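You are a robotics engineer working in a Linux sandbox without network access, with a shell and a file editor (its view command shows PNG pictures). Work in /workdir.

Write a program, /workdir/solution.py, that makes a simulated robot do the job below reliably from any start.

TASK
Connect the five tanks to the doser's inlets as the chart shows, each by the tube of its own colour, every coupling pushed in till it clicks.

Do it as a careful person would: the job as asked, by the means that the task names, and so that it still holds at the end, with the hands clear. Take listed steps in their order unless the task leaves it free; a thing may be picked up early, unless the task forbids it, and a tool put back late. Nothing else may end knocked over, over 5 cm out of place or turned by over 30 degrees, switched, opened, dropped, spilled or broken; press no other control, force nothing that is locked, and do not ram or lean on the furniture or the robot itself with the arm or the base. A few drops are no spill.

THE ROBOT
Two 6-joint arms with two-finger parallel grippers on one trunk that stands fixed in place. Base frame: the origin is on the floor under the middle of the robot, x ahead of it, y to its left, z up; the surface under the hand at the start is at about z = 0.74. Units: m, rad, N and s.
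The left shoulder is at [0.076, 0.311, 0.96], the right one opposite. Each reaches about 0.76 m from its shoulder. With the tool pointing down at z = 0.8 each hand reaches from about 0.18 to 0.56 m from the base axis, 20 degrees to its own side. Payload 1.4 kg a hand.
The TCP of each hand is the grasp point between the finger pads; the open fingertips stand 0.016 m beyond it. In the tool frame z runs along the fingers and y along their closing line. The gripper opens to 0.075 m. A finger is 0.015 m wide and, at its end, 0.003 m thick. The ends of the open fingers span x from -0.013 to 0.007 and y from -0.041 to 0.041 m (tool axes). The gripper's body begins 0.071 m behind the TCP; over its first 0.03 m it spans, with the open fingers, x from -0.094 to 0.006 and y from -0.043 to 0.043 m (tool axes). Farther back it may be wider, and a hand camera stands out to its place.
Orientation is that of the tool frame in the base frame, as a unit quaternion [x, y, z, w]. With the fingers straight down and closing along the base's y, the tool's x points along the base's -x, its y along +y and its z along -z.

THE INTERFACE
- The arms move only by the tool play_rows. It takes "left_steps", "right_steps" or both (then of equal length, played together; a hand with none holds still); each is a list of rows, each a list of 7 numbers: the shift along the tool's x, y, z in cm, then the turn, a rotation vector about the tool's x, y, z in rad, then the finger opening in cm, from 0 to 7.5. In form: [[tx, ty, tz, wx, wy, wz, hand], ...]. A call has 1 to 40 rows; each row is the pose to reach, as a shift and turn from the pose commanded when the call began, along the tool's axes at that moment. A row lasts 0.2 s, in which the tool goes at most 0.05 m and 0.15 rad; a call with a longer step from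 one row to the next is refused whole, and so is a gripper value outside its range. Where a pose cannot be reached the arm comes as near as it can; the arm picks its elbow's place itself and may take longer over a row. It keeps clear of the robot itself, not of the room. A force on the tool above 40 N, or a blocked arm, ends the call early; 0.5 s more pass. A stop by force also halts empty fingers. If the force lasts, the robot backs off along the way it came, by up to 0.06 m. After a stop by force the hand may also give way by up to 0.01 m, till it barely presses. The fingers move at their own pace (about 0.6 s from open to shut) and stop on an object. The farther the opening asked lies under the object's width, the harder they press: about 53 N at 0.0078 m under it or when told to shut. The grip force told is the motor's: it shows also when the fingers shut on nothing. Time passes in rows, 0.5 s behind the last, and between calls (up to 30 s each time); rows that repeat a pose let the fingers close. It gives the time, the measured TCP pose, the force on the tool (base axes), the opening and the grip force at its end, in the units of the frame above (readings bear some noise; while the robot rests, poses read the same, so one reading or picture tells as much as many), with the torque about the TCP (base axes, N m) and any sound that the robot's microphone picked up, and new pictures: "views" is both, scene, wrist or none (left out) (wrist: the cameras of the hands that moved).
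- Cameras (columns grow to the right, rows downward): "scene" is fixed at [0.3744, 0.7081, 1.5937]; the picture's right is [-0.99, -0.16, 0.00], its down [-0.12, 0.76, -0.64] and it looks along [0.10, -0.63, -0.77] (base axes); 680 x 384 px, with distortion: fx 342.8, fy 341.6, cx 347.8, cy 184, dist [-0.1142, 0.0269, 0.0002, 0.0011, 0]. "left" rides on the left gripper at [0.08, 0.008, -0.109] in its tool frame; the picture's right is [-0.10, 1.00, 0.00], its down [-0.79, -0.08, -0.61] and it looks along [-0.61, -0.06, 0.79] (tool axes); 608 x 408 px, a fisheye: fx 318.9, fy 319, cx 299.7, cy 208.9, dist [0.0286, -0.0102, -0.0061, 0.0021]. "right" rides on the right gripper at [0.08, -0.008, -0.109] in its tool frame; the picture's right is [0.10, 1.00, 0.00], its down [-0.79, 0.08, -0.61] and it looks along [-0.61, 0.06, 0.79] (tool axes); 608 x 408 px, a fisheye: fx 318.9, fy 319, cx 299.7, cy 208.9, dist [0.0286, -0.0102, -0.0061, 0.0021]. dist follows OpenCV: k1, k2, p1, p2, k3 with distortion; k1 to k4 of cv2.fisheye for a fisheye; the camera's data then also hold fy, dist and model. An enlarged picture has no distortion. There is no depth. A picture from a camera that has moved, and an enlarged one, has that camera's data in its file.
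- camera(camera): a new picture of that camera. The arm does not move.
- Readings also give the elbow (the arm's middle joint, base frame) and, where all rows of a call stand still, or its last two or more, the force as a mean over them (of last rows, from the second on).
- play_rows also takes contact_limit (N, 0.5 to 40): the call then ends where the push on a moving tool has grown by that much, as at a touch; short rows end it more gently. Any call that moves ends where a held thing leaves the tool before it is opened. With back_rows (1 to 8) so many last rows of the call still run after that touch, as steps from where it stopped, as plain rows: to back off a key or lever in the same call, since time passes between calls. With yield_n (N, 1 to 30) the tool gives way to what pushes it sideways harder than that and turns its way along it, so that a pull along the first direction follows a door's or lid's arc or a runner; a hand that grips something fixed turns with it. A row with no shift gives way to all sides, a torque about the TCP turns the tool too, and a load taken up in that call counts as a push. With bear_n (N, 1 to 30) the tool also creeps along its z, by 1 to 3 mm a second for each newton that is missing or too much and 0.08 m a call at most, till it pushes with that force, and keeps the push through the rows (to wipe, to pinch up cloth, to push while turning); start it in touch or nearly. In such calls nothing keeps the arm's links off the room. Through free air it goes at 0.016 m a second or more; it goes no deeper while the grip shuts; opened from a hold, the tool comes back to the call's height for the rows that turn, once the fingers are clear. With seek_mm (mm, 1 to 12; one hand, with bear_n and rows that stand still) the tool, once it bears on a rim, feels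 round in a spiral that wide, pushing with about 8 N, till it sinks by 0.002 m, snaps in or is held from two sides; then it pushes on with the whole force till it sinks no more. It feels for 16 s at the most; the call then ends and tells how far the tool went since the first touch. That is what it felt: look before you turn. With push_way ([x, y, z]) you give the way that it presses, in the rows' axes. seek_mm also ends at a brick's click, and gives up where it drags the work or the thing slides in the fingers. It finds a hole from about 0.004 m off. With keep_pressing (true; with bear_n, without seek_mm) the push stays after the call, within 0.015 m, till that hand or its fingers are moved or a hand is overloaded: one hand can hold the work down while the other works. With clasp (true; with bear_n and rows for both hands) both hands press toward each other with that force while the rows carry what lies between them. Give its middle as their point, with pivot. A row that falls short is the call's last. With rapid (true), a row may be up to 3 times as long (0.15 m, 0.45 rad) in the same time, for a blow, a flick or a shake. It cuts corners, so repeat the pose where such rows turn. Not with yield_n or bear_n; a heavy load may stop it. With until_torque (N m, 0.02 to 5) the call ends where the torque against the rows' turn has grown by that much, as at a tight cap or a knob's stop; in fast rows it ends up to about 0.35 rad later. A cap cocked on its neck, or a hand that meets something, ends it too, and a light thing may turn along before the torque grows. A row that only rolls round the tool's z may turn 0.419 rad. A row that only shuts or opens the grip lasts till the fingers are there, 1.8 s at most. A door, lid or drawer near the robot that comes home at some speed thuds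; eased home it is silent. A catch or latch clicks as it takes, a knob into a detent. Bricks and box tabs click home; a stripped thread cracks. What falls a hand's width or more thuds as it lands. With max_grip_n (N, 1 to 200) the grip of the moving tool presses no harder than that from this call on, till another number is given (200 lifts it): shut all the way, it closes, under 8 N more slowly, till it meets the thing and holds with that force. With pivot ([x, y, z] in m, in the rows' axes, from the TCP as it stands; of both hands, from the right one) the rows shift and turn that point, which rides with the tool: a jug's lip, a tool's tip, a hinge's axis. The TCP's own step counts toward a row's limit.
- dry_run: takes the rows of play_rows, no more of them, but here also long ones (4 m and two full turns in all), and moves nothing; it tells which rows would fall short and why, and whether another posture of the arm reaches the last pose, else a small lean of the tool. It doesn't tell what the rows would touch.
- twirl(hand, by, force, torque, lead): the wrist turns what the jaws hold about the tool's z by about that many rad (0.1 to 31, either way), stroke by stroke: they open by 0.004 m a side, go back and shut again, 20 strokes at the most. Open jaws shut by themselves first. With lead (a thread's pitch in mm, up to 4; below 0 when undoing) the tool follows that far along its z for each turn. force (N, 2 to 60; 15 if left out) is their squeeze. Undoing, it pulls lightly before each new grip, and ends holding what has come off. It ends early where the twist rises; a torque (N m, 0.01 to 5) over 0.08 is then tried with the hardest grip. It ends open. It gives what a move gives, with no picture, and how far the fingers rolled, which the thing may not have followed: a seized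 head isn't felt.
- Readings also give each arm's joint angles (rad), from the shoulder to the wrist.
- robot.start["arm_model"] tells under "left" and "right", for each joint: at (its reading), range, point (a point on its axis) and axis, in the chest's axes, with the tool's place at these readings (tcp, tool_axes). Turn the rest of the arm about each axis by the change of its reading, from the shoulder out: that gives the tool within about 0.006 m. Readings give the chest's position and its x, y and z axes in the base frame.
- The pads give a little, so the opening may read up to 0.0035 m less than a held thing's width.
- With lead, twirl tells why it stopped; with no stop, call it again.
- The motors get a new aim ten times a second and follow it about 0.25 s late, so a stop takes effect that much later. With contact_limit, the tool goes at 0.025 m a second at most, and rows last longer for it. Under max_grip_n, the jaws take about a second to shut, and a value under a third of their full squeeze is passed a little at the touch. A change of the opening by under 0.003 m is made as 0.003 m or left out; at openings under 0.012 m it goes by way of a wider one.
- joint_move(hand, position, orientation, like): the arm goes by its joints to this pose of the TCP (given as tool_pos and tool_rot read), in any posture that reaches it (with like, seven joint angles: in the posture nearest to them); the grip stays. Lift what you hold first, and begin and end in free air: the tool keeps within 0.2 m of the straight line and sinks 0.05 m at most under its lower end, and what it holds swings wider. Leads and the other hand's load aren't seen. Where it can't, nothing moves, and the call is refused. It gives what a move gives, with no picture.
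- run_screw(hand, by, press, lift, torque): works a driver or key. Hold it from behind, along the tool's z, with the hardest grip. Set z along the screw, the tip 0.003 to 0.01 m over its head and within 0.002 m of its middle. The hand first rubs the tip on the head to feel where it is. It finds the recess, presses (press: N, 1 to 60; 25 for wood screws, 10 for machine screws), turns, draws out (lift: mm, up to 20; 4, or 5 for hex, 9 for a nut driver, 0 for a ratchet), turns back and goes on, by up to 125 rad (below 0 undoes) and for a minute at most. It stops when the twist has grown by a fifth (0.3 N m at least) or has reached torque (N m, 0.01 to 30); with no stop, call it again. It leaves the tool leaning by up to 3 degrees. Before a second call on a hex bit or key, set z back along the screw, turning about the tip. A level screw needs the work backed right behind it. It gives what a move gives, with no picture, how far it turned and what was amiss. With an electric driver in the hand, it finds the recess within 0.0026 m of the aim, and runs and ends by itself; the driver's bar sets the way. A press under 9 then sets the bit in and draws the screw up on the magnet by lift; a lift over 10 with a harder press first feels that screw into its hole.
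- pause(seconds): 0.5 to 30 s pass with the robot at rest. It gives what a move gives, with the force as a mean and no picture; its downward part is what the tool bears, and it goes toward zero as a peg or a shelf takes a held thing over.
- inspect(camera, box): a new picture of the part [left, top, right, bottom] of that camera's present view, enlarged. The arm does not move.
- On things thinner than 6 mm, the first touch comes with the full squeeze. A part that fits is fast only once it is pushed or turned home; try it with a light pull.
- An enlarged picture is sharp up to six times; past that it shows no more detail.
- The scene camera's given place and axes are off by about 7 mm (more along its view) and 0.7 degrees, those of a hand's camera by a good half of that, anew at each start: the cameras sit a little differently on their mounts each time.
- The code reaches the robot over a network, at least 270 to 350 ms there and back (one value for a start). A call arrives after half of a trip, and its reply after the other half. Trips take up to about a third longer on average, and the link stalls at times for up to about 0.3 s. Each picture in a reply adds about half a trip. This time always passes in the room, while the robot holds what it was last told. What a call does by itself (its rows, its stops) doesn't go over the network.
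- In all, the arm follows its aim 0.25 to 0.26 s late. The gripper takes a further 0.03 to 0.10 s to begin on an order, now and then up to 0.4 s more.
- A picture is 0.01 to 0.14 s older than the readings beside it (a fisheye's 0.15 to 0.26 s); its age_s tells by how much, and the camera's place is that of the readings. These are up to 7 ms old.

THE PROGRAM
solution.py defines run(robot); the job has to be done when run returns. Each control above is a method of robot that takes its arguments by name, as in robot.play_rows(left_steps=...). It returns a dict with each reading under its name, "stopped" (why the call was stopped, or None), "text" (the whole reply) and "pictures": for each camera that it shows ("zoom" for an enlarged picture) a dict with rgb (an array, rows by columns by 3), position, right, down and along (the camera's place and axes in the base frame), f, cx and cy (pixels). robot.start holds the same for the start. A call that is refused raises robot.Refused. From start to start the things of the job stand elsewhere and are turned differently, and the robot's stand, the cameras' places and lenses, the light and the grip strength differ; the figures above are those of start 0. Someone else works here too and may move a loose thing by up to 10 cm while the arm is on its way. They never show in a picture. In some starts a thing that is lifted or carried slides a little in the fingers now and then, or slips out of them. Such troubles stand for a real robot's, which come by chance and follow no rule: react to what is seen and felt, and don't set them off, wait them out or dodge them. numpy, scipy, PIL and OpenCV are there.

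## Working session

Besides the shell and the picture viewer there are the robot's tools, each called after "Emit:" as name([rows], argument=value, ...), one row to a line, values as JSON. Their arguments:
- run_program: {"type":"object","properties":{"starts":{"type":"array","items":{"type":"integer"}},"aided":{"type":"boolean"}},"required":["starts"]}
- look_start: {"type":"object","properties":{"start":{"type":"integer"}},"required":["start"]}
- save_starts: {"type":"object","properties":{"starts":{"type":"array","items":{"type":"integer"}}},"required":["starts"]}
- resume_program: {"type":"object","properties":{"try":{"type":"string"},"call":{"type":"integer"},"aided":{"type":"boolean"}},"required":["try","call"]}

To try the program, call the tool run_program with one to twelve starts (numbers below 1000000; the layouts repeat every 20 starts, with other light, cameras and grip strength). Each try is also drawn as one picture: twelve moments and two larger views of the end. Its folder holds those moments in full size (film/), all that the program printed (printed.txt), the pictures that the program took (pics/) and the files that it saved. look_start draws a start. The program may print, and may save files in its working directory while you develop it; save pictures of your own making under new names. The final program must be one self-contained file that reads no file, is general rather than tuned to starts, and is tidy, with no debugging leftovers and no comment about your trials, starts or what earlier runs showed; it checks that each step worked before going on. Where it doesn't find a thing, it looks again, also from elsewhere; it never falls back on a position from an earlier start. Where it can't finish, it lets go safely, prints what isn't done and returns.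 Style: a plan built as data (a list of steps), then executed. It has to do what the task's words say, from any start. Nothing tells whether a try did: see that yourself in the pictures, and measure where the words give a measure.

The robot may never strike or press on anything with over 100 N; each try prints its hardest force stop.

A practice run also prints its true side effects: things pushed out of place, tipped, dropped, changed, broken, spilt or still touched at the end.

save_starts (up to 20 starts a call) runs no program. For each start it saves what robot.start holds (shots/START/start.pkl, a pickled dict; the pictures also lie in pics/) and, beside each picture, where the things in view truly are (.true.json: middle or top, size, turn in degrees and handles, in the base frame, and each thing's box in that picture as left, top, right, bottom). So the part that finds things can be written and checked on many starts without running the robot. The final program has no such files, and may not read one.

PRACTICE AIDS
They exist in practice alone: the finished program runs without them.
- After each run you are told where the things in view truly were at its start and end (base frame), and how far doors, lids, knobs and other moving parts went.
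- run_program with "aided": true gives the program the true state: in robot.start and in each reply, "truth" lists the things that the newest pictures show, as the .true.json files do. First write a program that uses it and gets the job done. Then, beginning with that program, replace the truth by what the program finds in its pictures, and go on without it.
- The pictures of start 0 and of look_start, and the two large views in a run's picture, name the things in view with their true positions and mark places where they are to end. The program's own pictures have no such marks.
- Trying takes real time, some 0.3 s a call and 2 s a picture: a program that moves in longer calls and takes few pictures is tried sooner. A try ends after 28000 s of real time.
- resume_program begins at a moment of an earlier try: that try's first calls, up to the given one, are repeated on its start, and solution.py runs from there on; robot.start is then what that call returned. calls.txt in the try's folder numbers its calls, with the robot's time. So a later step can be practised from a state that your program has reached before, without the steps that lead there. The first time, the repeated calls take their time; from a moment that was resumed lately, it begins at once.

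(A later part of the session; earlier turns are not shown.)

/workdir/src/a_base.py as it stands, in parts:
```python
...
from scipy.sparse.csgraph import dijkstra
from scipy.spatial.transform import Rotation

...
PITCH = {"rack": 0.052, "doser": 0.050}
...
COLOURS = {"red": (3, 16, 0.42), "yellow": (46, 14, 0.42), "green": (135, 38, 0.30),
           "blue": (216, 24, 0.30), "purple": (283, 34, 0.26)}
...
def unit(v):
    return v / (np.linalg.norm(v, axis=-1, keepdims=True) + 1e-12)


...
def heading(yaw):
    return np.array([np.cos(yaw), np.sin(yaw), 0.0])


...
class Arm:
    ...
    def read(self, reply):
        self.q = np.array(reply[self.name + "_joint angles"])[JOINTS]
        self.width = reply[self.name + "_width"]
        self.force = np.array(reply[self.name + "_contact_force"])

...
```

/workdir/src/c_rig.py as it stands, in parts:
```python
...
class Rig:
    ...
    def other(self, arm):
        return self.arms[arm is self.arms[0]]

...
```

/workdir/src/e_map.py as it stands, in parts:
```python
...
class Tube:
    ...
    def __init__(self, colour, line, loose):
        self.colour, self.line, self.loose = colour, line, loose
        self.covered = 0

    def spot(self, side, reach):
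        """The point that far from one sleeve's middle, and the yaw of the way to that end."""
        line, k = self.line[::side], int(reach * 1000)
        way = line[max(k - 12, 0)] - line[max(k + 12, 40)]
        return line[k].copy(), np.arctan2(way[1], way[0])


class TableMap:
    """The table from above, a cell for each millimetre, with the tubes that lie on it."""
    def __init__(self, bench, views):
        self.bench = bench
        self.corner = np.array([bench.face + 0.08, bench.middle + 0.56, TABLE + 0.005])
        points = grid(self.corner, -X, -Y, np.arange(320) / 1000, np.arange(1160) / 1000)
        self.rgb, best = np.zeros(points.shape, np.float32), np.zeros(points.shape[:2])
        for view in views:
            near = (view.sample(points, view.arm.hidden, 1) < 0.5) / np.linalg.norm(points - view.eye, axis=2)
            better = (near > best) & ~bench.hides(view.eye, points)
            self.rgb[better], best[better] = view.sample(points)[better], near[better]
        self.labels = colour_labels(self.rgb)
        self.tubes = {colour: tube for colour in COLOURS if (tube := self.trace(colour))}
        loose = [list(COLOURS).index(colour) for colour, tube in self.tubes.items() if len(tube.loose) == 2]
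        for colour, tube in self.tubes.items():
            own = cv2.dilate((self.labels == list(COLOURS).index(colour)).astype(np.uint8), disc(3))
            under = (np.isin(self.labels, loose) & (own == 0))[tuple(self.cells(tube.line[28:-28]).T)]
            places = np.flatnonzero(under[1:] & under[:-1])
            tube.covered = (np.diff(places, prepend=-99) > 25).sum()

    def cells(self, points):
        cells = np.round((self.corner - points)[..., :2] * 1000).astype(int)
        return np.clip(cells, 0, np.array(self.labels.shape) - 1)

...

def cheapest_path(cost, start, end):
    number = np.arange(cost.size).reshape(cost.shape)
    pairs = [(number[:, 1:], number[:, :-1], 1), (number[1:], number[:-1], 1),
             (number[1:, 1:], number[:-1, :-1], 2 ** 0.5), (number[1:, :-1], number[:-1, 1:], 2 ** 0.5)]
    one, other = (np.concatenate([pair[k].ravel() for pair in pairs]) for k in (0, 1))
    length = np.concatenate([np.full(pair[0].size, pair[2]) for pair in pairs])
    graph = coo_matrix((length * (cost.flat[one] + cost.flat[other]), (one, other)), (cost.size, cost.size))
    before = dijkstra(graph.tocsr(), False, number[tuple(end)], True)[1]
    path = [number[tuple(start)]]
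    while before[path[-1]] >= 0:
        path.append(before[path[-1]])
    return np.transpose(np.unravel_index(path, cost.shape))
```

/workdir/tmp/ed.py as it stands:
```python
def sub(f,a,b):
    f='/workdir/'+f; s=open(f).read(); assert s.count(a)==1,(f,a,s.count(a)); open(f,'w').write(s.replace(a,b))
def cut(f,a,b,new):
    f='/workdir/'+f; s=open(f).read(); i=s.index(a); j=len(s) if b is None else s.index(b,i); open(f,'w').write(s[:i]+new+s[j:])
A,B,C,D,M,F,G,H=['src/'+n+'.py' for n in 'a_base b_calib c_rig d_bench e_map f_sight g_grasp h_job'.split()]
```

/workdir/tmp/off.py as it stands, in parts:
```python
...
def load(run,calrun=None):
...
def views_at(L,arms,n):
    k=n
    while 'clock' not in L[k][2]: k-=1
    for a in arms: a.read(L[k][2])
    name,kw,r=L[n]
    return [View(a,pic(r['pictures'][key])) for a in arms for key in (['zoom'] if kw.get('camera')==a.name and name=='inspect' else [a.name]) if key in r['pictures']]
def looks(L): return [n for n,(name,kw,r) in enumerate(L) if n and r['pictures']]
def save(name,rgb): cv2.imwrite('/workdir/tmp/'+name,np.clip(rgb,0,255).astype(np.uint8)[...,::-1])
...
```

Emit:
run_program(starts=[0,1,2,3,4,6,7,8,9,11,13,15], aided=true)

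```text
start 0: the program ran to its end; ended at 41 s after 21 calls; force stops 0; side effects: none; picture: runs/022_start0/film.png
truly, at the start (base frame, m): green tube middle [0.478, -0.095, 0.743]; green coupling middle [0.483, 0.198, 0.747], turned -1.0 degrees; green coupling middle [0.471, -0.388, 0.747], turned -1.0 degrees; yellow tube middle [0.446, 0.011, 0.744]; yellow coupling middle [0.467, 0.302, 0.747], turned -2.0 degrees; yellow coupling middle [0.407, -0.279, 0.747], turned -6.0 degrees; blue tube middle [0.382, -0.088, 0.743]; blue coupling middle [0.33, 0.195, 0.747], turned 24.0 degrees; blue coupling middle [0.388, -0.38, 0.747], turned 3.0 degrees; red tube middle [0.438, -0.001, 0.743]; red coupling middle [0.409, 0.287, 0.747], turned -1.0 degrees; red coupling middle [0.454, -0.287, 0.747], turned -10.0 degrees; purple tube middle [0.382, 0.16, 0.744]; purple coupling middle [0.421, 0.45, 0.747], turned -7.0 degrees; purple coupling middle [0.348, -0.13, 0.747], turned -4.0 degrees
truly, at the end (base frame, m): green tube middle [0.478, -0.095, 0.743]; green coupling middle [0.483, 0.198, 0.747], turned -1.0 degrees; green coupling middle [0.471, -0.388, 0.747], turned -1.0 degrees; yellow tube middle [0.446, 0.011, 0.744]; yellow coupling middle [0.467, 0.302, 0.747], turned -2.0 degrees; yellow coupling middle [0.407, -0.279, 0.747], turned -6.0 degrees; blue tube middle [0.382, -0.088, 0.743]; blue coupling middle [0.33, 0.195, 0.747], turned 24.0 degrees; blue coupling middle [0.388, -0.38, 0.747], turned 3.0 degrees; red tube middle [0.438, -0.001, 0.743]; red coupling middle [0.409, 0.287, 0.747], turned -1.0 degrees; red coupling middle [0.454, -0.287, 0.747], turned -10.0 degrees; purple tube middle [0.382, 0.16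, 0.744]; purple coupling middle [0.421, 0.45, 0.747], turned -7.0 degrees; purple coupling middle [0.348, -0.13, 0.747], turned -4.0 degrees
3 1 0 2 4 4 0 1 3 2 5

start 1: the program ran to its end; ended at 42 s after 21 calls; force stops 0; side effects: none; picture: runs/022_start1/film.png
truly, at the start (base frame, m): green tube middle [0.412, 0.091, 0.75]; green coupling middle [0.446, 0.379, 0.747], turned -174.0 degrees; green coupling middle [0.337, -0.192, 0.747], turned 162.0 degrees; yellow tube middle [0.387, 0.153, 0.744]; yellow coupling middle [0.38, 0.441, 0.752], turned -11.0 degrees; yellow coupling middle [0.406, -0.138, 0.747], turned 0.0 degrees; blue tube middle [0.275, 0.147, 0.743]; blue coupling middle [0.276, 0.441, 0.747], turned 0.0 degrees; blue coupling middle [0.274, -0.146, 0.747], turned 0.0 degrees; red tube middle [0.409, 0.236, 0.744]; red coupling middle [0.431, 0.528, 0.748], turned -10.0 degrees; red coupling middle [0.418, -0.057, 0.747], turned 5.0 degrees; purple tube middle [0.388, 0.318, 0.744]; purple coupling middle [0.373, 0.61, 0.748], turned 1.0 degrees; purple coupling middle [0.436, 0.032, 0.748], turned 20.0 degrees; filter column middle [0.338, -0.629, 0.782], turned -180.0 degrees
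truly, at the end (base frame, m): green tube middle [0.412, 0.091, 0.75]; green coupling middle [0.446, 0.379, 0.747], turned -174.0 degrees; green coupling middle [0.337, -0.192, 0.747], turned 162.0 degrees; yellow tube middle [0.387, 0.153, 0.744]; yellow coupling middle [0.38, 0.441, 0.752], turned -11.0 degrees; yellow coupling middle [0.406, -0.138, 0.747], turned 0.0 degrees; blue tube middle [0.275, 0.147, 0.743]; blue coupling middle [0.276, 0.441, 0.747], turned 0.0 degrees; blue coupling middle [0.274, -0.146, 0.747], turned 0.0 degrees; red tube middle [0.409, 0.236, 0.744]; red coupling middle [0.431, 0.528, 0.748], turned -10.0 degrees; red coupling middle [0.418, -0.057, 0.747], turned 5.0 degrees; purple tube middle [0.388, 0.318, 0.744]; purple coupling middle [0.373, 0.61, 0.748], turned 1.0 degrees; purple coupling middle [0.436, 0.032, 0.748], turned 20.0 degrees
3 1 0 2 4 4 0 1 3 2 5

start 2: the program ran to its end; ended at 39 s after 21 calls; force stops 0; side effects: none; picture: runs/022_start2/film.png
truly, at the start (base frame, m): green tube middle [0.341, 0.034, 0.744]; green coupling middle [0.291, 0.318, 0.748], turned 25.0 degrees; green coupling middle [0.349, -0.259, 0.748], turned 2.0 degrees; yellow tube middle [0.393, 0.085, 0.743]; yellow coupling middle [0.398, 0.378, 0.747], turned -1.0 degrees; yellow coupling middle [0.389, -0.208, 0.747], turned -1.0 degrees; blue tube middle [0.271, 0.031, 0.743]; blue coupling middle [0.262, 0.325, 0.747], turned 2.0 degrees; blue coupling middle [0.279, -0.261, 0.747], turned 2.0 degrees; red tube middle [0.43, 0.126, 0.743]; red coupling middle [0.433, 0.419, 0.747], turned -1.0 degrees; red coupling middle [0.427, -0.167, 0.747], turned -1.0 degrees; purple tube middle [0.323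, 0.272, 0.743]; purple coupling middle [0.339, 0.564, 0.747], turned -3.0 degrees; purple coupling middle [0.311, -0.02, 0.747], turned -3.0 degrees; filter column middle [0.338, -0.679, 0.782], turned -180.0 degrees
truly, at the end (base frame, m): green tube middle [0.341, 0.034, 0.744]; green coupling middle [0.291, 0.318, 0.748], turned 25.0 degrees; green coupling middle [0.349, -0.259, 0.748], turned 2.0 degrees; yellow tube middle [0.393, 0.085, 0.743]; yellow coupling middle [0.398, 0.378, 0.747], turned -1.0 degrees; yellow coupling middle [0.389, -0.208, 0.747], turned -1.0 degrees; blue tube middle [0.271, 0.031, 0.743]; blue coupling middle [0.262, 0.325, 0.747], turned 2.0 degrees; blue coupling middle [0.279, -0.261, 0.747], turned 2.0 degrees; red tube middle [0.43, 0.126, 0.743]; red coupling middle [0.433, 0.419, 0.747], turned -1.0 degrees; red coupling middle [0.427, -0.167, 0.747], turned -1.0 degrees; purple tube middle [0.323, 0.272, 0.743]; purple coupling middle [0.339, 0.564, 0.747], turned -3.0 degrees; purple coupling middle [0.311, -0.02, 0.747], turned -3.0 degrees
3 1 0 2 4 4 0 1 3 2 5

start 3: the program ran to its end; ended at 40 s after 21 calls; force stops 0; side effects: none; picture: runs/022_start3/film.png
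truly, at the start (base frame, m): green tube middle [0.411, -0.051, 0.744]; green coupling middle [0.373, 0.239, 0.747], turned 3.0 degrees; green coupling middle [0.434, -0.34, 0.747], turned -4.0 degrees; yellow tube middle [0.488, 0.04, 0.746]; yellow coupling middle [0.477, 0.332, 0.748], turned 6.0 degrees; yellow coupling middle [0.482, -0.253, 0.748], turned -2.0 degrees; blue tube middle [0.32, 0.04, 0.743]; blue coupling middle [0.318, 0.333, 0.747], turned 0.0 degrees; blue coupling middle [0.322, -0.253, 0.747], turned 0.0 degrees; red tube middle [0.491, 0.164, 0.745]; red coupling middle [0.502, 0.456, 0.748], turned -3.0 degrees; red coupling middle [0.47, -0.127, 0.748], turned -8.0 degrees; purple tube middle [0.424, 0.038, 0.743]; purple coupling middle [0.446, 0.328, 0.747], turned 1.0 degrees; purple coupling middle [0.38, -0.25, 0.747], turned -7.0 degrees
truly, at the end (base frame, m): green tube middle [0.411, -0.051, 0.744]; green coupling middle [0.373, 0.239, 0.747], turned 3.0 degrees; green coupling middle [0.434, -0.34, 0.747], turned -4.0 degrees; yellow tube middle [0.488, 0.04, 0.746]; yellow coupling middle [0.477, 0.332, 0.748], turned 6.0 degrees; yellow coupling middle [0.482, -0.253, 0.748], turned -2.0 degrees; blue tube middle [0.32, 0.04, 0.743]; blue coupling middle [0.318, 0.333, 0.747], turned 0.0 degrees; blue coupling middle [0.322, -0.253, 0.747], turned 0.0 degrees; red tube middle [0.491, 0.164, 0.745]; red coupling middle [0.502, 0.456, 0.748], turned -3.0 degrees; red coupling middle [0.47, -0.127, 0.748], turned -8.0 degrees; purple tube middle [0.424, 0.038, 0.743]; purple coupling middle [0.446, 0.328, 0.747], turned 1.0 degrees; purple coupling middle [0.38, -0.25, 0.747], turned -7.0 degrees
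3 1 0 2 4 4 0 1 3 2 5

start 4: the program ran to its end; ended at 42 s after 21 calls; force stops 0; side effects: none; picture: runs/022_start4/film.png
truly, at the start (base frame, m): green tube middle [0.428, -0.006, 0.745]; green coupling middle [0.379, 0.283, 0.748], turned 13.0 degrees; green coupling middle [0.45, -0.298, 0.747], turned 0.0 degrees; yellow tube middle [0.459, 0.142, 0.743]; yellow coupling middle [0.46, 0.431, 0.747], turned -12.0 degrees; yellow coupling middle [0.465, -0.15, 0.747], turned -4.0 degrees; blue tube middle [0.45, 0.014, 0.744]; blue coupling middle [0.496, 0.302, 0.747], turned -3.0 degrees; blue coupling middle [0.397, -0.273, 0.747], turned -9.0 degrees; red tube middle [0.395, 0.105, 0.743]; red coupling middle [0.394, 0.398, 0.747], turned 3.0 degrees; red coupling middle [0.402, -0.188, 0.747], turned 1.0 degrees; purple tube middle [0.355, 0.09, 0.743]; purple coupling middle [0.361, 0.383, 0.747], turned -1.0 degrees; purple coupling middle [0.35, -0.203, 0.747], turned -1.0 degrees; filter column middle [0.388, -0.729, 0.782], turned -180.0 degrees
truly, at the end (base frame, m): green tube middle [0.428, -0.006, 0.745]; green coupling middle [0.379, 0.283, 0.748], turned 13.0 degrees; green coupling middle [0.45, -0.298, 0.747], turned 0.0 degrees; yellow tube middle [0.459, 0.142, 0.743]; yellow coupling middle [0.46, 0.431, 0.747], turned -12.0 degrees; yellow coupling middle [0.465, -0.15, 0.747], turned -4.0 degrees; blue tube middle [0.45, 0.014, 0.744]; blue coupling middle [0.496, 0.302, 0.747], turned -3.0 degrees; blue coupling middle [0.397, -0.273, 0.747], turned -9.0 degrees; red tube middle [0.395, 0.105, 0.743]; red coupling middle [0.394, 0.398, 0.747], turned 3.0 degrees; red coupling middle [0.402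, -0.188, 0.747], turned 1.0 degrees; purple tube middle [0.355, 0.09, 0.743]; purple coupling middle [0.361, 0.383, 0.747], turned -1.0 degrees; purple coupling middle [0.35, -0.203, 0.747], turned -1.0 degrees
3 1 0 2 4 4 0 1 3 2 5

start 6: the program ran to its end; ended at 40 s after 21 calls; force stops 0; side effects: none; picture: runs/022_start6/film.png
truly, at the start (base frame, m): green tube middle [0.402, -0.026, 0.743]; green coupling middle [0.446, 0.262, 0.748], turned -11.0 degrees; green coupling middle [0.383, -0.318, 0.747], turned -4.0 degrees; yellow tube middle [0.432, 0.151, 0.743]; yellow coupling middle [0.426, 0.442, 0.747], turned -1.0 degrees; yellow coupling middle [0.418, -0.14, 0.747], turned -3.0 degrees; blue tube middle [0.268, 0.133, 0.743]; blue coupling middle [0.273, 0.426, 0.747], turned -1.0 degrees; blue coupling middle [0.263, -0.16, 0.747], turned -1.0 degrees; red tube middle [0.397, 0.021, 0.745]; red coupling middle [0.376, 0.308, 0.747], turned -8.0 degrees; red coupling middle [0.463, -0.263, 0.747], turned 10.0 degrees; purple tube middle [0.313, 0.12, 0.743]; purple coupling middle [0.316, 0.413, 0.747], turned 0.0 degrees; purple coupling middle [0.312, -0.173, 0.747], turned 0.0 degrees; filter column middle [0.338, -0.729, 0.782], turned -180.0 degrees
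truly, at the end (base frame, m): green tube middle [0.402, -0.026, 0.743]; green coupling middle [0.446, 0.262, 0.748], turned -11.0 degrees; green coupling middle [0.383, -0.318, 0.747], turned -4.0 degrees; yellow tube middle [0.432, 0.151, 0.743]; yellow coupling middle [0.426, 0.442, 0.747], turned -1.0 degrees; yellow coupling middle [0.418, -0.14, 0.747], turned -3.0 degrees; blue tube middle [0.268, 0.133, 0.743]; blue coupling middle [0.273, 0.426, 0.747], turned -1.0 degrees; blue coupling middle [0.263, -0.16, 0.747], turned -1.0 degrees; red tube middle [0.397, 0.021, 0.745]; red coupling middle [0.376, 0.308, 0.747], turned -8.0 degrees; red coupling middle [0.463, -0.263, 0.747], turned 10.0 degrees; purple tube middle [0.313, 0.12, 0.743]; purple coupling middle [0.316, 0.413, 0.747], turned 0.0 degrees; purple coupling middle [0.312, -0.173, 0.747], turned 0.0 degrees
3 1 0 2 4 4 0 1 3 2 5

start 7: the program ran to its end; ended at 39 s after 21 calls; force stops 0; side effects: none; picture: runs/022_start7/film.png
truly, at the start (base frame, m): green tube middle [0.375, -0.032, 0.744]; green coupling middle [0.425, 0.256, 0.747], turned -13.0 degrees; green coupling middle [0.339, -0.323, 0.747], turned -8.0 degrees; yellow tube middle [0.436, 0.035, 0.743]; yellow coupling middle [0.446, 0.328, 0.747], turned -2.0 degrees; yellow coupling middle [0.429, -0.257, 0.747], turned -1.0 degrees; blue tube middle [0.266, 0.025, 0.743]; blue coupling middle [0.259, 0.318, 0.747], turned 1.0 degrees; blue coupling middle [0.272, -0.268, 0.747], turned 1.0 degrees; red tube middle [0.4, 0.169, 0.744]; red coupling middle [0.46, 0.456, 0.747], turned -11.0 degrees; red coupling middle [0.337, -0.117, 0.747], turned -17.0 degrees; purple tube middle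 [0.322, 0.07, 0.743]; purple coupling middle [0.34, 0.363, 0.747], turned -3.0 degrees; purple coupling middle [0.306, -0.222, 0.747], turned -3.0 degrees
truly, at the end (base frame, m): green tube middle [0.375, -0.032, 0.744]; green coupling middle [0.425, 0.256, 0.747], turned -13.0 degrees; green coupling middle [0.339, -0.323, 0.747], turned -8.0 degrees; yellow tube middle [0.436, 0.035, 0.743]; yellow coupling middle [0.446, 0.328, 0.747], turned -2.0 degrees; yellow coupling middle [0.429, -0.257, 0.747], turned -1.0 degrees; blue tube middle [0.266, 0.025, 0.743]; blue coupling middle [0.259, 0.318, 0.747], turned 1.0 degrees; blue coupling middle [0.272, -0.268, 0.747], turned 1.0 degrees; red tube middle [0.4, 0.169, 0.744]; red coupling middle [0.46, 0.456, 0.747], turned -11.0 degrees; red coupling middle [0.337, -0.117, 0.747], turned -17.0 degrees; purple tube middle [0.322, 0.07, 0.743]; purple coupling middle [0.34, 0.363, 0.747], turned -3.0 degrees; purple coupling middle [0.306, -0.222, 0.747], turned -3.0 degrees
3 1 0 2 4 4 0 1 3 2 5

start 8: the program ran to its end; ended at 41 s after 21 calls; force stops 0; side effects: none; picture: runs/022_start8/film.png
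truly, at the start (base frame, m): green tube middle [0.345, -0.043, 0.744]; green coupling middle [0.339, 0.25, 0.747], turned 1.0 degrees; green coupling middle [0.361, -0.336, 0.748], turned 7.0 degrees; yellow tube middle [0.376, -0.146, 0.743]; yellow coupling middle [0.439, 0.14, 0.747], turned -12.0 degrees; yellow coupling middle [0.314, -0.433, 0.747], turned -12.0 degrees; blue tube middle [0.291, -0.054, 0.743]; blue coupling middle [0.274, 0.238, 0.747], turned 3.0 degrees; blue coupling middle [0.309, -0.347, 0.747], turned 3.0 degrees; red tube middle [0.368, 0.035, 0.744]; red coupling middle [0.372, 0.328, 0.747], turned -1.0 degrees; red coupling middle [0.367, -0.258, 0.748], turned 1.0 degrees; purple tube middle [0.319, 0.097, 0.744]; purple coupling middle [0.304, 0.388, 0.748], turned 0.0 degrees; purple coupling middle [0.401, -0.176, 0.748], turned 34.0 degrees
truly, at the end (base frame, m): green tube middle [0.345, -0.043, 0.744]; green coupling middle [0.339, 0.25, 0.747], turned 1.0 degrees; green coupling middle [0.361, -0.336, 0.748], turned 7.0 degrees; yellow tube middle [0.376, -0.146, 0.743]; yellow coupling middle [0.439, 0.14, 0.747], turned -12.0 degrees; yellow coupling middle [0.314, -0.433, 0.747], turned -12.0 degrees; blue tube middle [0.291, -0.054, 0.743]; blue coupling middle [0.274, 0.238, 0.747], turned 3.0 degrees; blue coupling middle [0.309, -0.347, 0.747], turned 3.0 degrees; red tube middle [0.368, 0.035, 0.744]; red coupling middle [0.372, 0.328, 0.747], turned -1.0 degrees; red coupling middle [0.367, -0.258, 0.748], turned 1.0 degrees; purple tube middle [0.319, 0.097, 0.744]; purple coupling middle [0.304, 0.388, 0.748], turned 0.0 degrees; purple coupling middle [0.401, -0.176, 0.748], turned 34.0 degrees
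3 1 0 2 4 4 0 1 3 2 5

start 9: the program ran to its end; ended at 41 s after 21 calls; force stops 0; side effects: none; picture: runs/022_start9/film.png
truly, at the start (base frame, m): green tube middle [0.392, 0.04, 0.746]; green coupling middle [0.29, 0.314, 0.747], turned 23.0 degrees; green coupling middle [0.457, -0.244, 0.747], turned 6.0 degrees; yellow tube middle [0.38, 0.054, 0.744]; yellow coupling middle [0.415, 0.343, 0.747], turned 4.0 degrees; yellow coupling middle [0.342, -0.235, 0.747], turned -4.0 degrees; blue tube middle [0.265, 0.11, 0.743]; blue coupling middle [0.259, 0.403, 0.747], turned 1.0 degrees; blue coupling middle [0.271, -0.183, 0.747], turned 1.0 degrees; red tube middle [0.397, 0.252, 0.743]; red coupling middle [0.373, 0.541, 0.747], turned -2.0 degrees; red coupling middle [0.443, -0.037, 0.747], turned 8.0 degrees; purple tube middle [0.344, 0.167, 0.744]; purple coupling middle [0.336, 0.459, 0.747], turned 2.0 degrees; purple coupling middle [0.41, -0.109, 0.748], turned 34.0 degrees; filter column middle [0.338, -0.679, 0.782], turned -180.0 degrees
truly, at the end (base frame, m): green tube middle [0.392, 0.04, 0.746]; green coupling middle [0.29, 0.314, 0.747], turned 23.0 degrees; green coupling middle [0.457, -0.244, 0.747], turned 6.0 degrees; yellow tube middle [0.38, 0.054, 0.744]; yellow coupling middle [0.415, 0.343, 0.747], turned 4.0 degrees; yellow coupling middle [0.342, -0.235, 0.747], turned -4.0 degrees; blue tube middle [0.265, 0.11, 0.743]; blue coupling middle [0.259, 0.403, 0.747], turned 1.0 degrees; blue coupling middle [0.271, -0.183, 0.747], turned 1.0 degrees; red tube middle [0.397, 0.252, 0.743]; red coupling middle [0.373, 0.541, 0.747], turned -2.0 degrees; red coupling middle [0.443, -0.037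, 0.747], turned 8.0 degrees; purple tube middle [0.344, 0.167, 0.744]; purple coupling middle [0.336, 0.459, 0.747], turned 2.0 degrees; purple coupling middle [0.41, -0.109, 0.748], turned 34.0 degrees
3 1 0 2 4 4 0 1 3 2 5

start 11: the program ran to its end; ended at 42 s after 21 calls; force stops 0; side effects: none; picture: runs/022_start11/film.png
truly, at the start (base frame, m): green tube middle [0.337, 0.151, 0.743]; green coupling middle [0.326, 0.444, 0.747], turned 1.0 degrees; green coupling middle [0.341, -0.141, 0.747], turned -1.0 degrees; yellow tube middle [0.411, 0.108, 0.743]; yellow coupling middle [0.394, 0.399, 0.747], turned -2.0 degrees; yellow coupling middle [0.444, -0.183, 0.747], turned 6.0 degrees; blue tube middle [0.265, 0.165, 0.743]; blue coupling middle [0.259, 0.458, 0.747], turned 1.0 degrees; blue coupling middle [0.269, -0.128, 0.747], turned 1.0 degrees; red tube middle [0.427, 0.23, 0.744]; red coupling middle [0.413, 0.522, 0.747], turned 4.0 degrees; red coupling middle [0.405, -0.061, 0.748], turned -14.0 degrees; purple tube middle [0.336, 0.217, 0.744]; purple coupling middle [0.347, 0.504, 0.747], turned 15.0 degrees; purple coupling middle [0.3, -0.07, 0.747], turned 2.0 degrees; filter column middle [0.338, -0.629, 0.782], turned -180.0 degrees
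truly, at the end (base frame, m): green tube middle [0.337, 0.151, 0.743]; green coupling middle [0.326, 0.444, 0.747], turned 1.0 degrees; green coupling middle [0.341, -0.141, 0.747], turned -1.0 degrees; yellow tube middle [0.411, 0.108, 0.743]; yellow coupling middle [0.394, 0.399, 0.747], turned -2.0 degrees; yellow coupling middle [0.444, -0.183, 0.747], turned 6.0 degrees; blue tube middle [0.265, 0.165, 0.743]; blue coupling middle [0.259, 0.458, 0.747], turned 1.0 degrees; blue coupling middle [0.269, -0.128, 0.747], turned 1.0 degrees; red tube middle [0.427, 0.23, 0.744]; red coupling middle [0.413, 0.522, 0.747], turned 4.0 degrees; red coupling middle [0.405, -0.061, 0.748], turned -14.0 degrees; purple tube middle [0.336, 0.217, 0.744]; purple coupling middle [0.347, 0.504, 0.747], turned 15.0 degrees; purple coupling middle [0.3, -0.07, 0.747], turned 2.0 degrees
3 1 0 2 4 4 0 1 3 2 5

start 13: the program ran to its end; ended at 41 s after 21 calls; force stops 0; side effects: none; picture: runs/022_start13/film.png
truly, at the start (base frame, m): green tube middle [0.398, -0.051, 0.745]; green coupling middle [0.416, 0.241, 0.748], turned 3.0 degrees; green coupling middle [0.369, -0.342, 0.747], turned -2.0 degrees; yellow tube middle [0.481, -0.065, 0.743]; yellow coupling middle [0.465, 0.228, 0.747], turned 3.0 degrees; yellow coupling middle [0.497, -0.358, 0.747], turned 3.0 degrees; blue tube middle [0.323, -0.003, 0.743]; blue coupling middle [0.331, 0.29, 0.747], turned -2.0 degrees; blue coupling middle [0.314, -0.296, 0.747], turned -2.0 degrees; red tube middle [0.423, 0.086, 0.743]; red coupling middle [0.436, 0.379, 0.747], turned -2.0 degrees; red coupling middle [0.41, -0.206, 0.747], turned -2.0 degrees; purple tube middle [0.375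, 0.125, 0.743]; purple coupling middle [0.395, 0.417, 0.747], turned -2.0 degrees; purple coupling middle [0.368, -0.167, 0.747], turned 1.0 degrees
truly, at the end (base frame, m): green tube middle [0.398, -0.051, 0.745]; green coupling middle [0.416, 0.241, 0.748], turned 3.0 degrees; green coupling middle [0.369, -0.342, 0.747], turned -2.0 degrees; yellow tube middle [0.481, -0.065, 0.743]; yellow coupling middle [0.465, 0.228, 0.747], turned 3.0 degrees; yellow coupling middle [0.497, -0.358, 0.747], turned 3.0 degrees; blue tube middle [0.323, -0.003, 0.743]; blue coupling middle [0.331, 0.29, 0.747], turned -2.0 degrees; blue coupling middle [0.314, -0.296, 0.747], turned -2.0 degrees; red tube middle [0.423, 0.086, 0.743]; red coupling middle [0.436, 0.379, 0.747], turned -2.0 degrees; red coupling middle [0.41, -0.206, 0.747], turned -2.0 degrees; purple tube middle [0.375, 0.125, 0.743]; purple coupling middle [0.395, 0.417, 0.747], turned -2.0 degrees; purple coupling middle [0.368, -0.167, 0.747], turned 1.0 degrees
3 1 0 2 4 4 0 1 3 2 5

start 15: the program ran to its end; ended at 40 s after 21 calls; force stops 0; side effects: none; picture: runs/022_start15/film.png
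truly, at the start (base frame, m): green tube middle [0.416, 0.171, 0.745]; green coupling middle [0.389, 0.462, 0.747], turned 9.0 degrees; green coupling middle [0.403, -0.12, 0.748], turned -7.0 degrees; yellow tube middle [0.402, 0.063, 0.747]; yellow coupling middle [0.423, 0.353, 0.747], turned 1.0 degrees; yellow coupling middle [0.337, -0.22, 0.747], turned -17.0 degrees; blue tube middle [0.319, 0.147, 0.743]; blue coupling middle [0.323, 0.44, 0.747], turned -1.0 degrees; blue coupling middle [0.314, -0.146, 0.747], turned -1.0 degrees; red tube middle [0.441, 0.232, 0.743]; red coupling middle [0.458, 0.524, 0.747], turned -4.0 degrees; red coupling middle [0.421, -0.06, 0.747], turned -3.0 degrees; purple tube middle [0.362, 0.254, 0.743]; purple coupling middle [0.359, 0.547, 0.747], turned 1.0 degrees; purple coupling middle [0.361, -0.04, 0.747], turned -2.0 degrees; filter column middle [0.388, -0.629, 0.782], turned -180.0 degrees
truly, at the end (base frame, m): green tube middle [0.416, 0.171, 0.745]; green coupling middle [0.389, 0.462, 0.747], turned 9.0 degrees; green coupling middle [0.403, -0.12, 0.748], turned -7.0 degrees; yellow tube middle [0.402, 0.063, 0.747]; yellow coupling middle [0.423, 0.353, 0.747], turned 1.0 degrees; yellow coupling middle [0.337, -0.22, 0.747], turned -17.0 degrees; blue tube middle [0.319, 0.147, 0.743]; blue coupling middle [0.323, 0.44, 0.747], turned -1.0 degrees; blue coupling middle [0.314, -0.146, 0.747], turned -1.0 degrees; red tube middle [0.441, 0.232, 0.743]; red coupling middle [0.458, 0.524, 0.747], turned -4.0 degrees; red coupling middle [0.421, -0.06, 0.747], turned -3.0 degrees; purple tube middle [0.362, 0.254, 0.743]; purple coupling middle [0.359, 0.547, 0.747], turned 1.0 degrees; purple coupling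 middle [0.361, -0.04, 0.747], turned -2.0 degrees
3 1 0 2 4 4 0 1 3 2 5
```

Emit:
run_program(starts=[14,16,17,18,19], aided=true)

```text
start 14: the program ran to its end; ended at 40 s after 21 calls; force stops 0; side effects: none; picture: runs/023_start14/film.png
truly, at the start (base frame, m): green tube middle [0.429, -0.082, 0.744]; green coupling middle [0.487, 0.205, 0.748], turned -15.0 degrees; green coupling middle [0.381, -0.371, 0.748], turned -9.0 degrees; yellow tube middle [0.479, 0.057, 0.743]; yellow coupling middle [0.473, 0.35, 0.747], turned 3.0 degrees; yellow coupling middle [0.482, -0.236, 0.747], turned 1.0 degrees; blue tube middle [0.379, -0.001, 0.744]; blue coupling middle [0.406, 0.289, 0.747], turned -1.0 degrees; blue coupling middle [0.358, -0.292, 0.747], turned 6.0 degrees; red tube middle [0.397, 0.06, 0.743]; red coupling middle [0.392, 0.353, 0.747], turned 0.0 degrees; red coupling middle [0.415, -0.233, 0.748], turned 4.0 degrees; purple tube middle [0.46, 0.142, 0.743]; purple coupling middle [0.458, 0.435, 0.747], turned 0.0 degrees; purple coupling middle [0.464, -0.151, 0.747], turned 1.0 degrees
truly, at the end (base frame, m): green tube middle [0.429, -0.082, 0.744]; green coupling middle [0.487, 0.205, 0.748], turned -15.0 degrees; green coupling middle [0.381, -0.371, 0.748], turned -9.0 degrees; yellow tube middle [0.479, 0.057, 0.743]; yellow coupling middle [0.473, 0.35, 0.747], turned 3.0 degrees; yellow coupling middle [0.482, -0.236, 0.747], turned 1.0 degrees; blue tube middle [0.379, -0.001, 0.744]; blue coupling middle [0.406, 0.289, 0.747], turned -1.0 degrees; blue coupling middle [0.358, -0.292, 0.747], turned 6.0 degrees; red tube middle [0.397, 0.06, 0.743]; red coupling middle [0.392, 0.353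, 0.747], turned 0.0 degrees; red coupling middle [0.415, -0.233, 0.748], turned 4.0 degrees; purple tube middle [0.46, 0.142, 0.743]; purple coupling middle [0.458, 0.435, 0.747], turned 0.0 degrees; purple coupling middle [0.464, -0.151, 0.747], turned 1.0 degrees
3 1 0 2 4 4 0 1 3 2 5

start 16: the program ran to its end; ended at 41 s after 21 calls; force stops 0; side effects: none; picture: runs/023_start16/film.png
truly, at the start (base frame, m): green tube middle [0.393, 0.114, 0.743]; green coupling middle [0.379, 0.406, 0.747], turned 3.0 degrees; green coupling middle [0.407, -0.179, 0.747], turned 3.0 degrees; yellow tube middle [0.488, 0.041, 0.743]; yellow coupling middle [0.482, 0.333, 0.747], turned 6.0 degrees; yellow coupling middle [0.48, -0.252, 0.747], turned -1.0 degrees; blue tube middle [0.343, 0.071, 0.743]; blue coupling middle [0.324, 0.364, 0.747], turned 4.0 degrees; blue coupling middle [0.361, -0.221, 0.747], turned 4.0 degrees; red tube middle [0.443, 0.26, 0.743]; red coupling middle [0.463, 0.553, 0.747], turned -2.0 degrees; red coupling middle [0.417, -0.032, 0.747], turned -3.0 degrees; purple tube middle [0.365, 0.262, 0.743]; purple coupling middle [0.363, 0.555, 0.747], turned 0.0 degrees; purple coupling middle [0.368, -0.031, 0.747], turned 0.0 degrees; filter column middle [0.388, -0.679, 0.782], turned -180.0 degrees
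truly, at the end (base frame, m): green tube middle [0.393, 0.114, 0.743]; green coupling middle [0.379, 0.406, 0.747], turned 3.0 degrees; green coupling middle [0.407, -0.179, 0.747], turned 3.0 degrees; yellow tube middle [0.488, 0.041, 0.743]; yellow coupling middle [0.482, 0.333, 0.747], turned 6.0 degrees; yellow coupling middle [0.48, -0.252, 0.747], turned -1.0 degrees; blue tube middle [0.343, 0.071, 0.743]; blue coupling middle [0.324, 0.364, 0.747], turned 4.0 degrees; blue coupling middle [0.361, -0.221, 0.747], turned 4.0 degrees; red tube middle [0.443, 0.26, 0.743]; red coupling middle [0.463, 0.553, 0.747], turned -2.0 degrees; red coupling middle [0.417, -0.032, 0.747], turned -3.0 degrees; purple tube middle [0.365, 0.262, 0.743]; purple coupling middle [0.363, 0.555, 0.747], turned 0.0 degrees; purple coupling middle [0.368, -0.031, 0.747], turned 0.0 degrees
3 1 0 2 4 4 0 1 3 2 5

start 17: the program ran to its end; ended at 39 s after 21 calls; force stops 0; side effects: none; picture: runs/023_start17/film.png
truly, at the start (base frame, m): green tube middle [0.344, -0.029, 0.743]; green coupling middle [0.324, 0.263, 0.747], turned 1.0 degrees; green coupling middle [0.358, -0.321, 0.747], turned 4.0 degrees; yellow tube middle [0.41, 0.035, 0.743]; yellow coupling middle [0.4, 0.328, 0.747], turned 3.0 degrees; yellow coupling middle [0.422, -0.258, 0.747], turned 2.0 degrees; blue tube middle [0.277, 0.06, 0.743]; blue coupling middle [0.265, 0.353, 0.747], turned 2.0 degrees; blue coupling middle [0.288, -0.232, 0.747], turned 2.0 degrees; red tube middle [0.382, 0.078, 0.744]; red coupling middle [0.355, 0.369, 0.747], turned 4.0 degrees; red coupling middle [0.377, -0.213, 0.747], turned -5.0 degrees; purple tube middle [0.368, 0.205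, 0.744]; purple coupling middle [0.409, 0.495, 0.747], turned -4.0 degrees; purple coupling middle [0.304, -0.081, 0.748], turned -15.0 degrees
truly, at the end (base frame, m): green tube middle [0.344, -0.029, 0.743]; green coupling middle [0.324, 0.263, 0.747], turned 1.0 degrees; green coupling middle [0.358, -0.321, 0.747], turned 4.0 degrees; yellow tube middle [0.41, 0.035, 0.743]; yellow coupling middle [0.4, 0.328, 0.747], turned 3.0 degrees; yellow coupling middle [0.422, -0.258, 0.747], turned 2.0 degrees; blue tube middle [0.277, 0.06, 0.743]; blue coupling middle [0.265, 0.353, 0.747], turned 2.0 degrees; blue coupling middle [0.288, -0.232, 0.747], turned 2.0 degrees; red tube middle [0.382, 0.078, 0.744]; red coupling middle [0.355, 0.369, 0.747], turned 4.0 degrees; red coupling middle [0.377, -0.213, 0.747], turned -5.0 degrees; purple tube middle [0.368, 0.205, 0.744]; purple coupling middle [0.409, 0.495, 0.747], turned -4.0 degrees; purple coupling middle [0.304, -0.081, 0.748], turned -15.0 degrees
3 1 0 2 4 4 0 1 3 2 5

start 18: the program ran to its end; ended at 41 s after 21 calls; force stops 0; side effects: none; picture: runs/023_start18/film.png
truly, at the start (base frame, m): green tube middle [0.393, 0.029, 0.744]; green coupling middle [0.377, 0.32, 0.747], turned 4.0 degrees; green coupling middle [0.429, -0.261, 0.747], turned 11.0 degrees; yellow tube middle [0.474, 0.096, 0.743]; yellow coupling middle [0.469, 0.388, 0.747], turned 1.0 degrees; yellow coupling middle [0.479, -0.198, 0.747], turned 1.0 degrees; blue tube middle [0.328, 0.065, 0.743]; blue coupling middle [0.325, 0.358, 0.747], turned 1.0 degrees; blue coupling middle [0.33, -0.228, 0.747], turned 0.0 degrees; red tube middle [0.413, 0.141, 0.748]; red coupling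 middle [0.313, 0.415, 0.747], turned 31.0 degrees; red coupling middle [0.492, -0.141, 0.747], turned 18.0 degrees; purple tube middle [0.39, 0.287, 0.743]; purple coupling middle [0.43, 0.577, 0.747], turned -7.0 degrees; purple coupling middle [0.353, -0.004, 0.747], turned -8.0 degrees; filter column middle [0.388, -0.679, 0.782], turned -180.0 degrees
truly, at the end (base frame, m): green tube middle [0.393, 0.029, 0.744]; green coupling middle [0.377, 0.32, 0.747], turned 4.0 degrees; green coupling middle [0.429, -0.261, 0.747], turned 11.0 degrees; yellow tube middle [0.474, 0.096, 0.743]; yellow coupling middle [0.469, 0.388, 0.747], turned 1.0 degrees; yellow coupling middle [0.479, -0.198, 0.747], turned 1.0 degrees; blue tube middle [0.328, 0.065, 0.743]; blue coupling middle [0.325, 0.358, 0.747], turned 1.0 degrees; blue coupling middle [0.33, -0.228, 0.747], turned 0.0 degrees; red tube middle [0.413, 0.141, 0.748]; red coupling middle [0.313, 0.415, 0.747], turned 31.0 degrees; red coupling middle [0.492, -0.141, 0.747], turned 18.0 degrees; purple tube middle [0.39, 0.287, 0.743]; purple coupling middle [0.43, 0.577, 0.747], turned -7.0 degrees; purple coupling middle [0.353, -0.004, 0.747], turned -8.0 degrees
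3 1 0 2 4 4 0 1 3 2 5

start 19: the program ran to its end; ended at 41 s after 21 calls; force stops 0; side effects: none; picture: runs/023_start19/film.png
truly, at the start (base frame, m): green tube middle [0.397, 0.088, 0.743]; green coupling middle [0.393, 0.381, 0.747], turned 1.0 degrees; green coupling middle [0.401, -0.205, 0.747], turned 1.0 degrees; yellow tube middle [0.462, 0.073, 0.744]; yellow coupling middle [0.47, 0.363, 0.748], turned -7.0 degrees; yellow coupling middle [0.462, -0.219, 0.747], turned 2.0 degrees; blue tube middle [0.323, 0.133, 0.743]; blue coupling middle [0.323, 0.426, 0.747], turned 0.0 degrees; blue coupling middle [0.323, -0.16, 0.747], turned 0.0 degrees; red tube middle [0.468, 0.195, 0.743]; red coupling middle [0.455, 0.487, 0.747], turned -5.0 degrees; red coupling middle [0.485, -0.096, 0.747], turned 1.0 degrees; purple tube middle [0.364, 0.18, 0.743]; purple coupling middle [0.363, 0.473, 0.747], turned 0.0 degrees; purple coupling middle [0.366, -0.113, 0.747], turned 0.0 degrees; filter column middle [0.388, -0.679, 0.782], turned -180.0 degrees
truly, at the end (base frame, m): green tube middle [0.397, 0.088, 0.743]; green coupling middle [0.393, 0.381, 0.747], turned 1.0 degrees; green coupling middle [0.401, -0.205, 0.747], turned 1.0 degrees; yellow tube middle [0.462, 0.073, 0.744]; yellow coupling middle [0.47, 0.363, 0.748], turned -7.0 degrees; yellow coupling middle [0.462, -0.219, 0.747], turned 2.0 degrees; blue tube middle [0.323, 0.133, 0.743]; blue coupling middle [0.323, 0.426, 0.747], turned 0.0 degrees; blue coupling middle [0.323, -0.16, 0.747], turned 0.0 degrees; red tube middle [0.468, 0.195, 0.743]; red coupling middle [0.455, 0.487, 0.747], turned -5.0 degrees; red coupling middle [0.485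, -0.096, 0.747], turned 1.0 degrees; purple tube middle [0.364, 0.18, 0.743]; purple coupling middle [0.363, 0.473, 0.747], turned 0.0 degrees; purple coupling middle [0.366, -0.113, 0.747], turned 0.0 degrees
3 1 0 2 4 4 0 1 3 2 5
```

```bash
cd /workdir && python - <<'E'
exec(open('/workdir/tmp/ed.py').read())
sub(A,"from scipy.spatial.transform","from scipy.spatial import KDTree\nfrom scipy.spatial.transform")
sub(M,'''        self.covered = 0
''','')
cut(M,"        loose = [list(COLOURS).index(colour) for colour","    def cells(",'''        loose = [tube for tube in self.tubes.values() if len(tube.loose) == 2]
        self.crossings = [self.crossing(one, other, *places) for one, other in itertools.combinations(loose, 2)
                          for places in meetings(one.line, other.line)]

    def crossing(self, one, other, here, there):
        """The upper tube and the place on it, then the lower tube and the place on that: its colour is broken."""
        shown = []
        for tube, place, partner in ((one, here, other), (other, there, one)):
            points = tube.line[max(place - 40, 0):place + 40]
            points = points[KDTree(partner.line).query(points)[0] < 0.003]
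            shown.append(np.mean(self.labels[tuple(self.cells(points).T)] == list(COLOURS).index(tube.colour)))
        self.shown = getattr(self, "shown", []) + [shown]
        return (one, here, other, there) if shown[0] > shown[1] else (other, there, one, here)

''')
sub(M,"def cheapest_path(",'''def meetings(one, other):
    """The places, on each of two lines, where they cross."""
    nearest = KDTree(other).query(one)[1]
    side = np.cross(unit(np.gradient(other, axis=0))[nearest], one - other[nearest])[:, 2]
    clear = np.flatnonzero((np.abs(side) > 0.001) & (nearest > 0) & (nearest < len(other) - 1))
    places = [(first + last) // 2 for first, last in itertools.pairwise(clear) if side[first] * side[last] < 0]
    return [(place, nearest[place]) for place in places if np.linalg.norm(one[place] - other[nearest[place]]) < 0.004]


def cheapest_path(''')
E
cat >> tmp/off.py <<'E'
FIRST={s:f'022_start{s}' for s in (0,1,2,3,4,6,7,8,9,11,13,15)}|{s:f'023_start{s}' for s in (14,16,17,18,19)}|{s:f'021_start{s}' for s in (5,10,12)}
def table_at(run,n,plugged=()):
    L,arms,bench=load(run); ns=[k for k in looks(L) if k<=n and L[k][0]=='play_rows'][-2:]
    for i,c in enumerate(COLOURS): bench.numbers[c,'rack']=[3,1,0,2,4][i]; bench.numbers[c,'doser']=[4,0,1,3,2][i]
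    bench.plugged={(c,k) for c in plugged for k in PITCH}
    return TableMap(bench,[v for k in ns for v in views_at(L,arms,k)]),arms
BGR=dict(red=(255,0,0),yellow=(200,160,0),green=(0,140,0),blue=(0,0,255),purple=(170,0,200))
def draw_x(m,tag=''):
    im=np.clip(m.rgb*1.15,0,255).astype(np.uint8).copy()
    for t in m.tubes.values():
        for sd in t.loose:
            p,y=t.spot(sd,0); cv2.line(im,*m.cells(np.array([p+0.03*heading(y),p+0.05*heading(y)]))[:,::-1].tolist(),(0,0,0),1)
    for top,i,low,j in m.crossings: cv2.circle(im,m.cells(top.line[i])[::-1].tolist(),11,BGR[top.colour],2)
    cv2.putText(im,tag,(75,90),0,.8,(255,0,0),2)
    return im[65:,70:1070]
E
cat > tmp/w6.py <<'E'
exec(open('tmp/off.py').read())
ims=[]
for s in range(20):
    m,arms=table_at(FIRST[s],21); ims.append(draw_x(m,str(s)))
    print(s,'face %.3f mid %.3f'%(m.bench.face,m.bench.middle),*[f'{a.colour[0]}{i}>{b.colour[0]}{j}({max(sh):.1f}/{min(sh):.1f})' for (a,i,b,j),sh in zip(m.crossings,getattr(m,'shown',[]))])
save('a.jpg',np.hstack([np.vstack(ims[:10]),np.vstack(ims[10:])]))
E
python tmp/w6.py
```

```text
0 face 0.515 mid 0.050 y345>r336(1.0/0.0) p366>b109(1.0/0.0)
1 face 0.457 mid 0.200 g354>r500(1.0/0.0) p499>r413(1.0/0.0) g377>y438(1.0/0.0) y29>p201(0.6/0.0) y227>p396(1.0/0.0) p481>y313(1.0/0.0) g309>p546(1.0/0.0)
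2 face 0.457 mid 0.157 g84>p329(1.0/0.0)
3 face 0.505 mid 0.051 y94>r218(0.5/0.0) y153>r280(1.0/0.0) y298>r427(0.7/0.2) g284>p375(1.0/0.0)
4 face 0.499 mid 0.104 g57>r168(0.7/0.4) b237>y376(1.0/0.0) g291>b310(1.0/0.0)
5 face 0.461 mid 0.145
6 face 0.453 mid 0.092 r387>y515(1.0/0.0) r308>g263(1.0/0.0) g38>y218(0.5/0.5)
7 face 0.458 mid 0.052 g174>r382(1.0/0.0) r471>g264(1.0/0.0)
8 face 0.459 mid -0.002 r532>y348(1.0/0.0) p529>r457(1.0/0.0) g488>y385(1.0/0.0) p555>y292(1.0/0.0) p491>g344(1.0/0.0)
9 face 0.449 mid 0.154 y147>r359(1.0/0.0) g264>y275(1.0/0.0) p485>y367(1.0/0.0) g122>p258(1.0/0.0)
10 face 0.457 mid 0.147
11 face 0.447 mid 0.194 r550>y425(0.7/0.3) p336>g268(1.0/0.0)
12 face 0.455 mid 0.005 g461>b348(1.0/0.0) b155>p361(1.0/0.0)
13 face 0.491 mid 0.051 g74>r212(1.0/0.0) g150>r289(1.0/0.0)
14 face 0.513 mid 0.048 r558>g415(1.0/0.0) b239>r301(1.0/0.0) g42>y186(1.0/0.0) g118>p348(1.0/0.0)
15 face 0.496 mid 0.203 g383>r450(0.0/0.0) r488>g421(0.2/0.0) y144>g265(1.0/0.0) g339>y217(0.6/0.2) y260>g379(0.9/0.2)
16 face 0.501 mid 0.157
17 face 0.453 mid 0.100 r192>p323(1.0/0.0) p476>g232(1.0/0.0)
18 face 0.508 mid 0.152 r521>y472(1.0/0.0) r156>g48(1.0/0.0) r179>p335(1.0/0.2) g86>p351(1.0/0.0)
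19 face 0.502 mid 0.148 y125>r252(1.0/0.0)
```

View /workdir/tmp/a.jpg

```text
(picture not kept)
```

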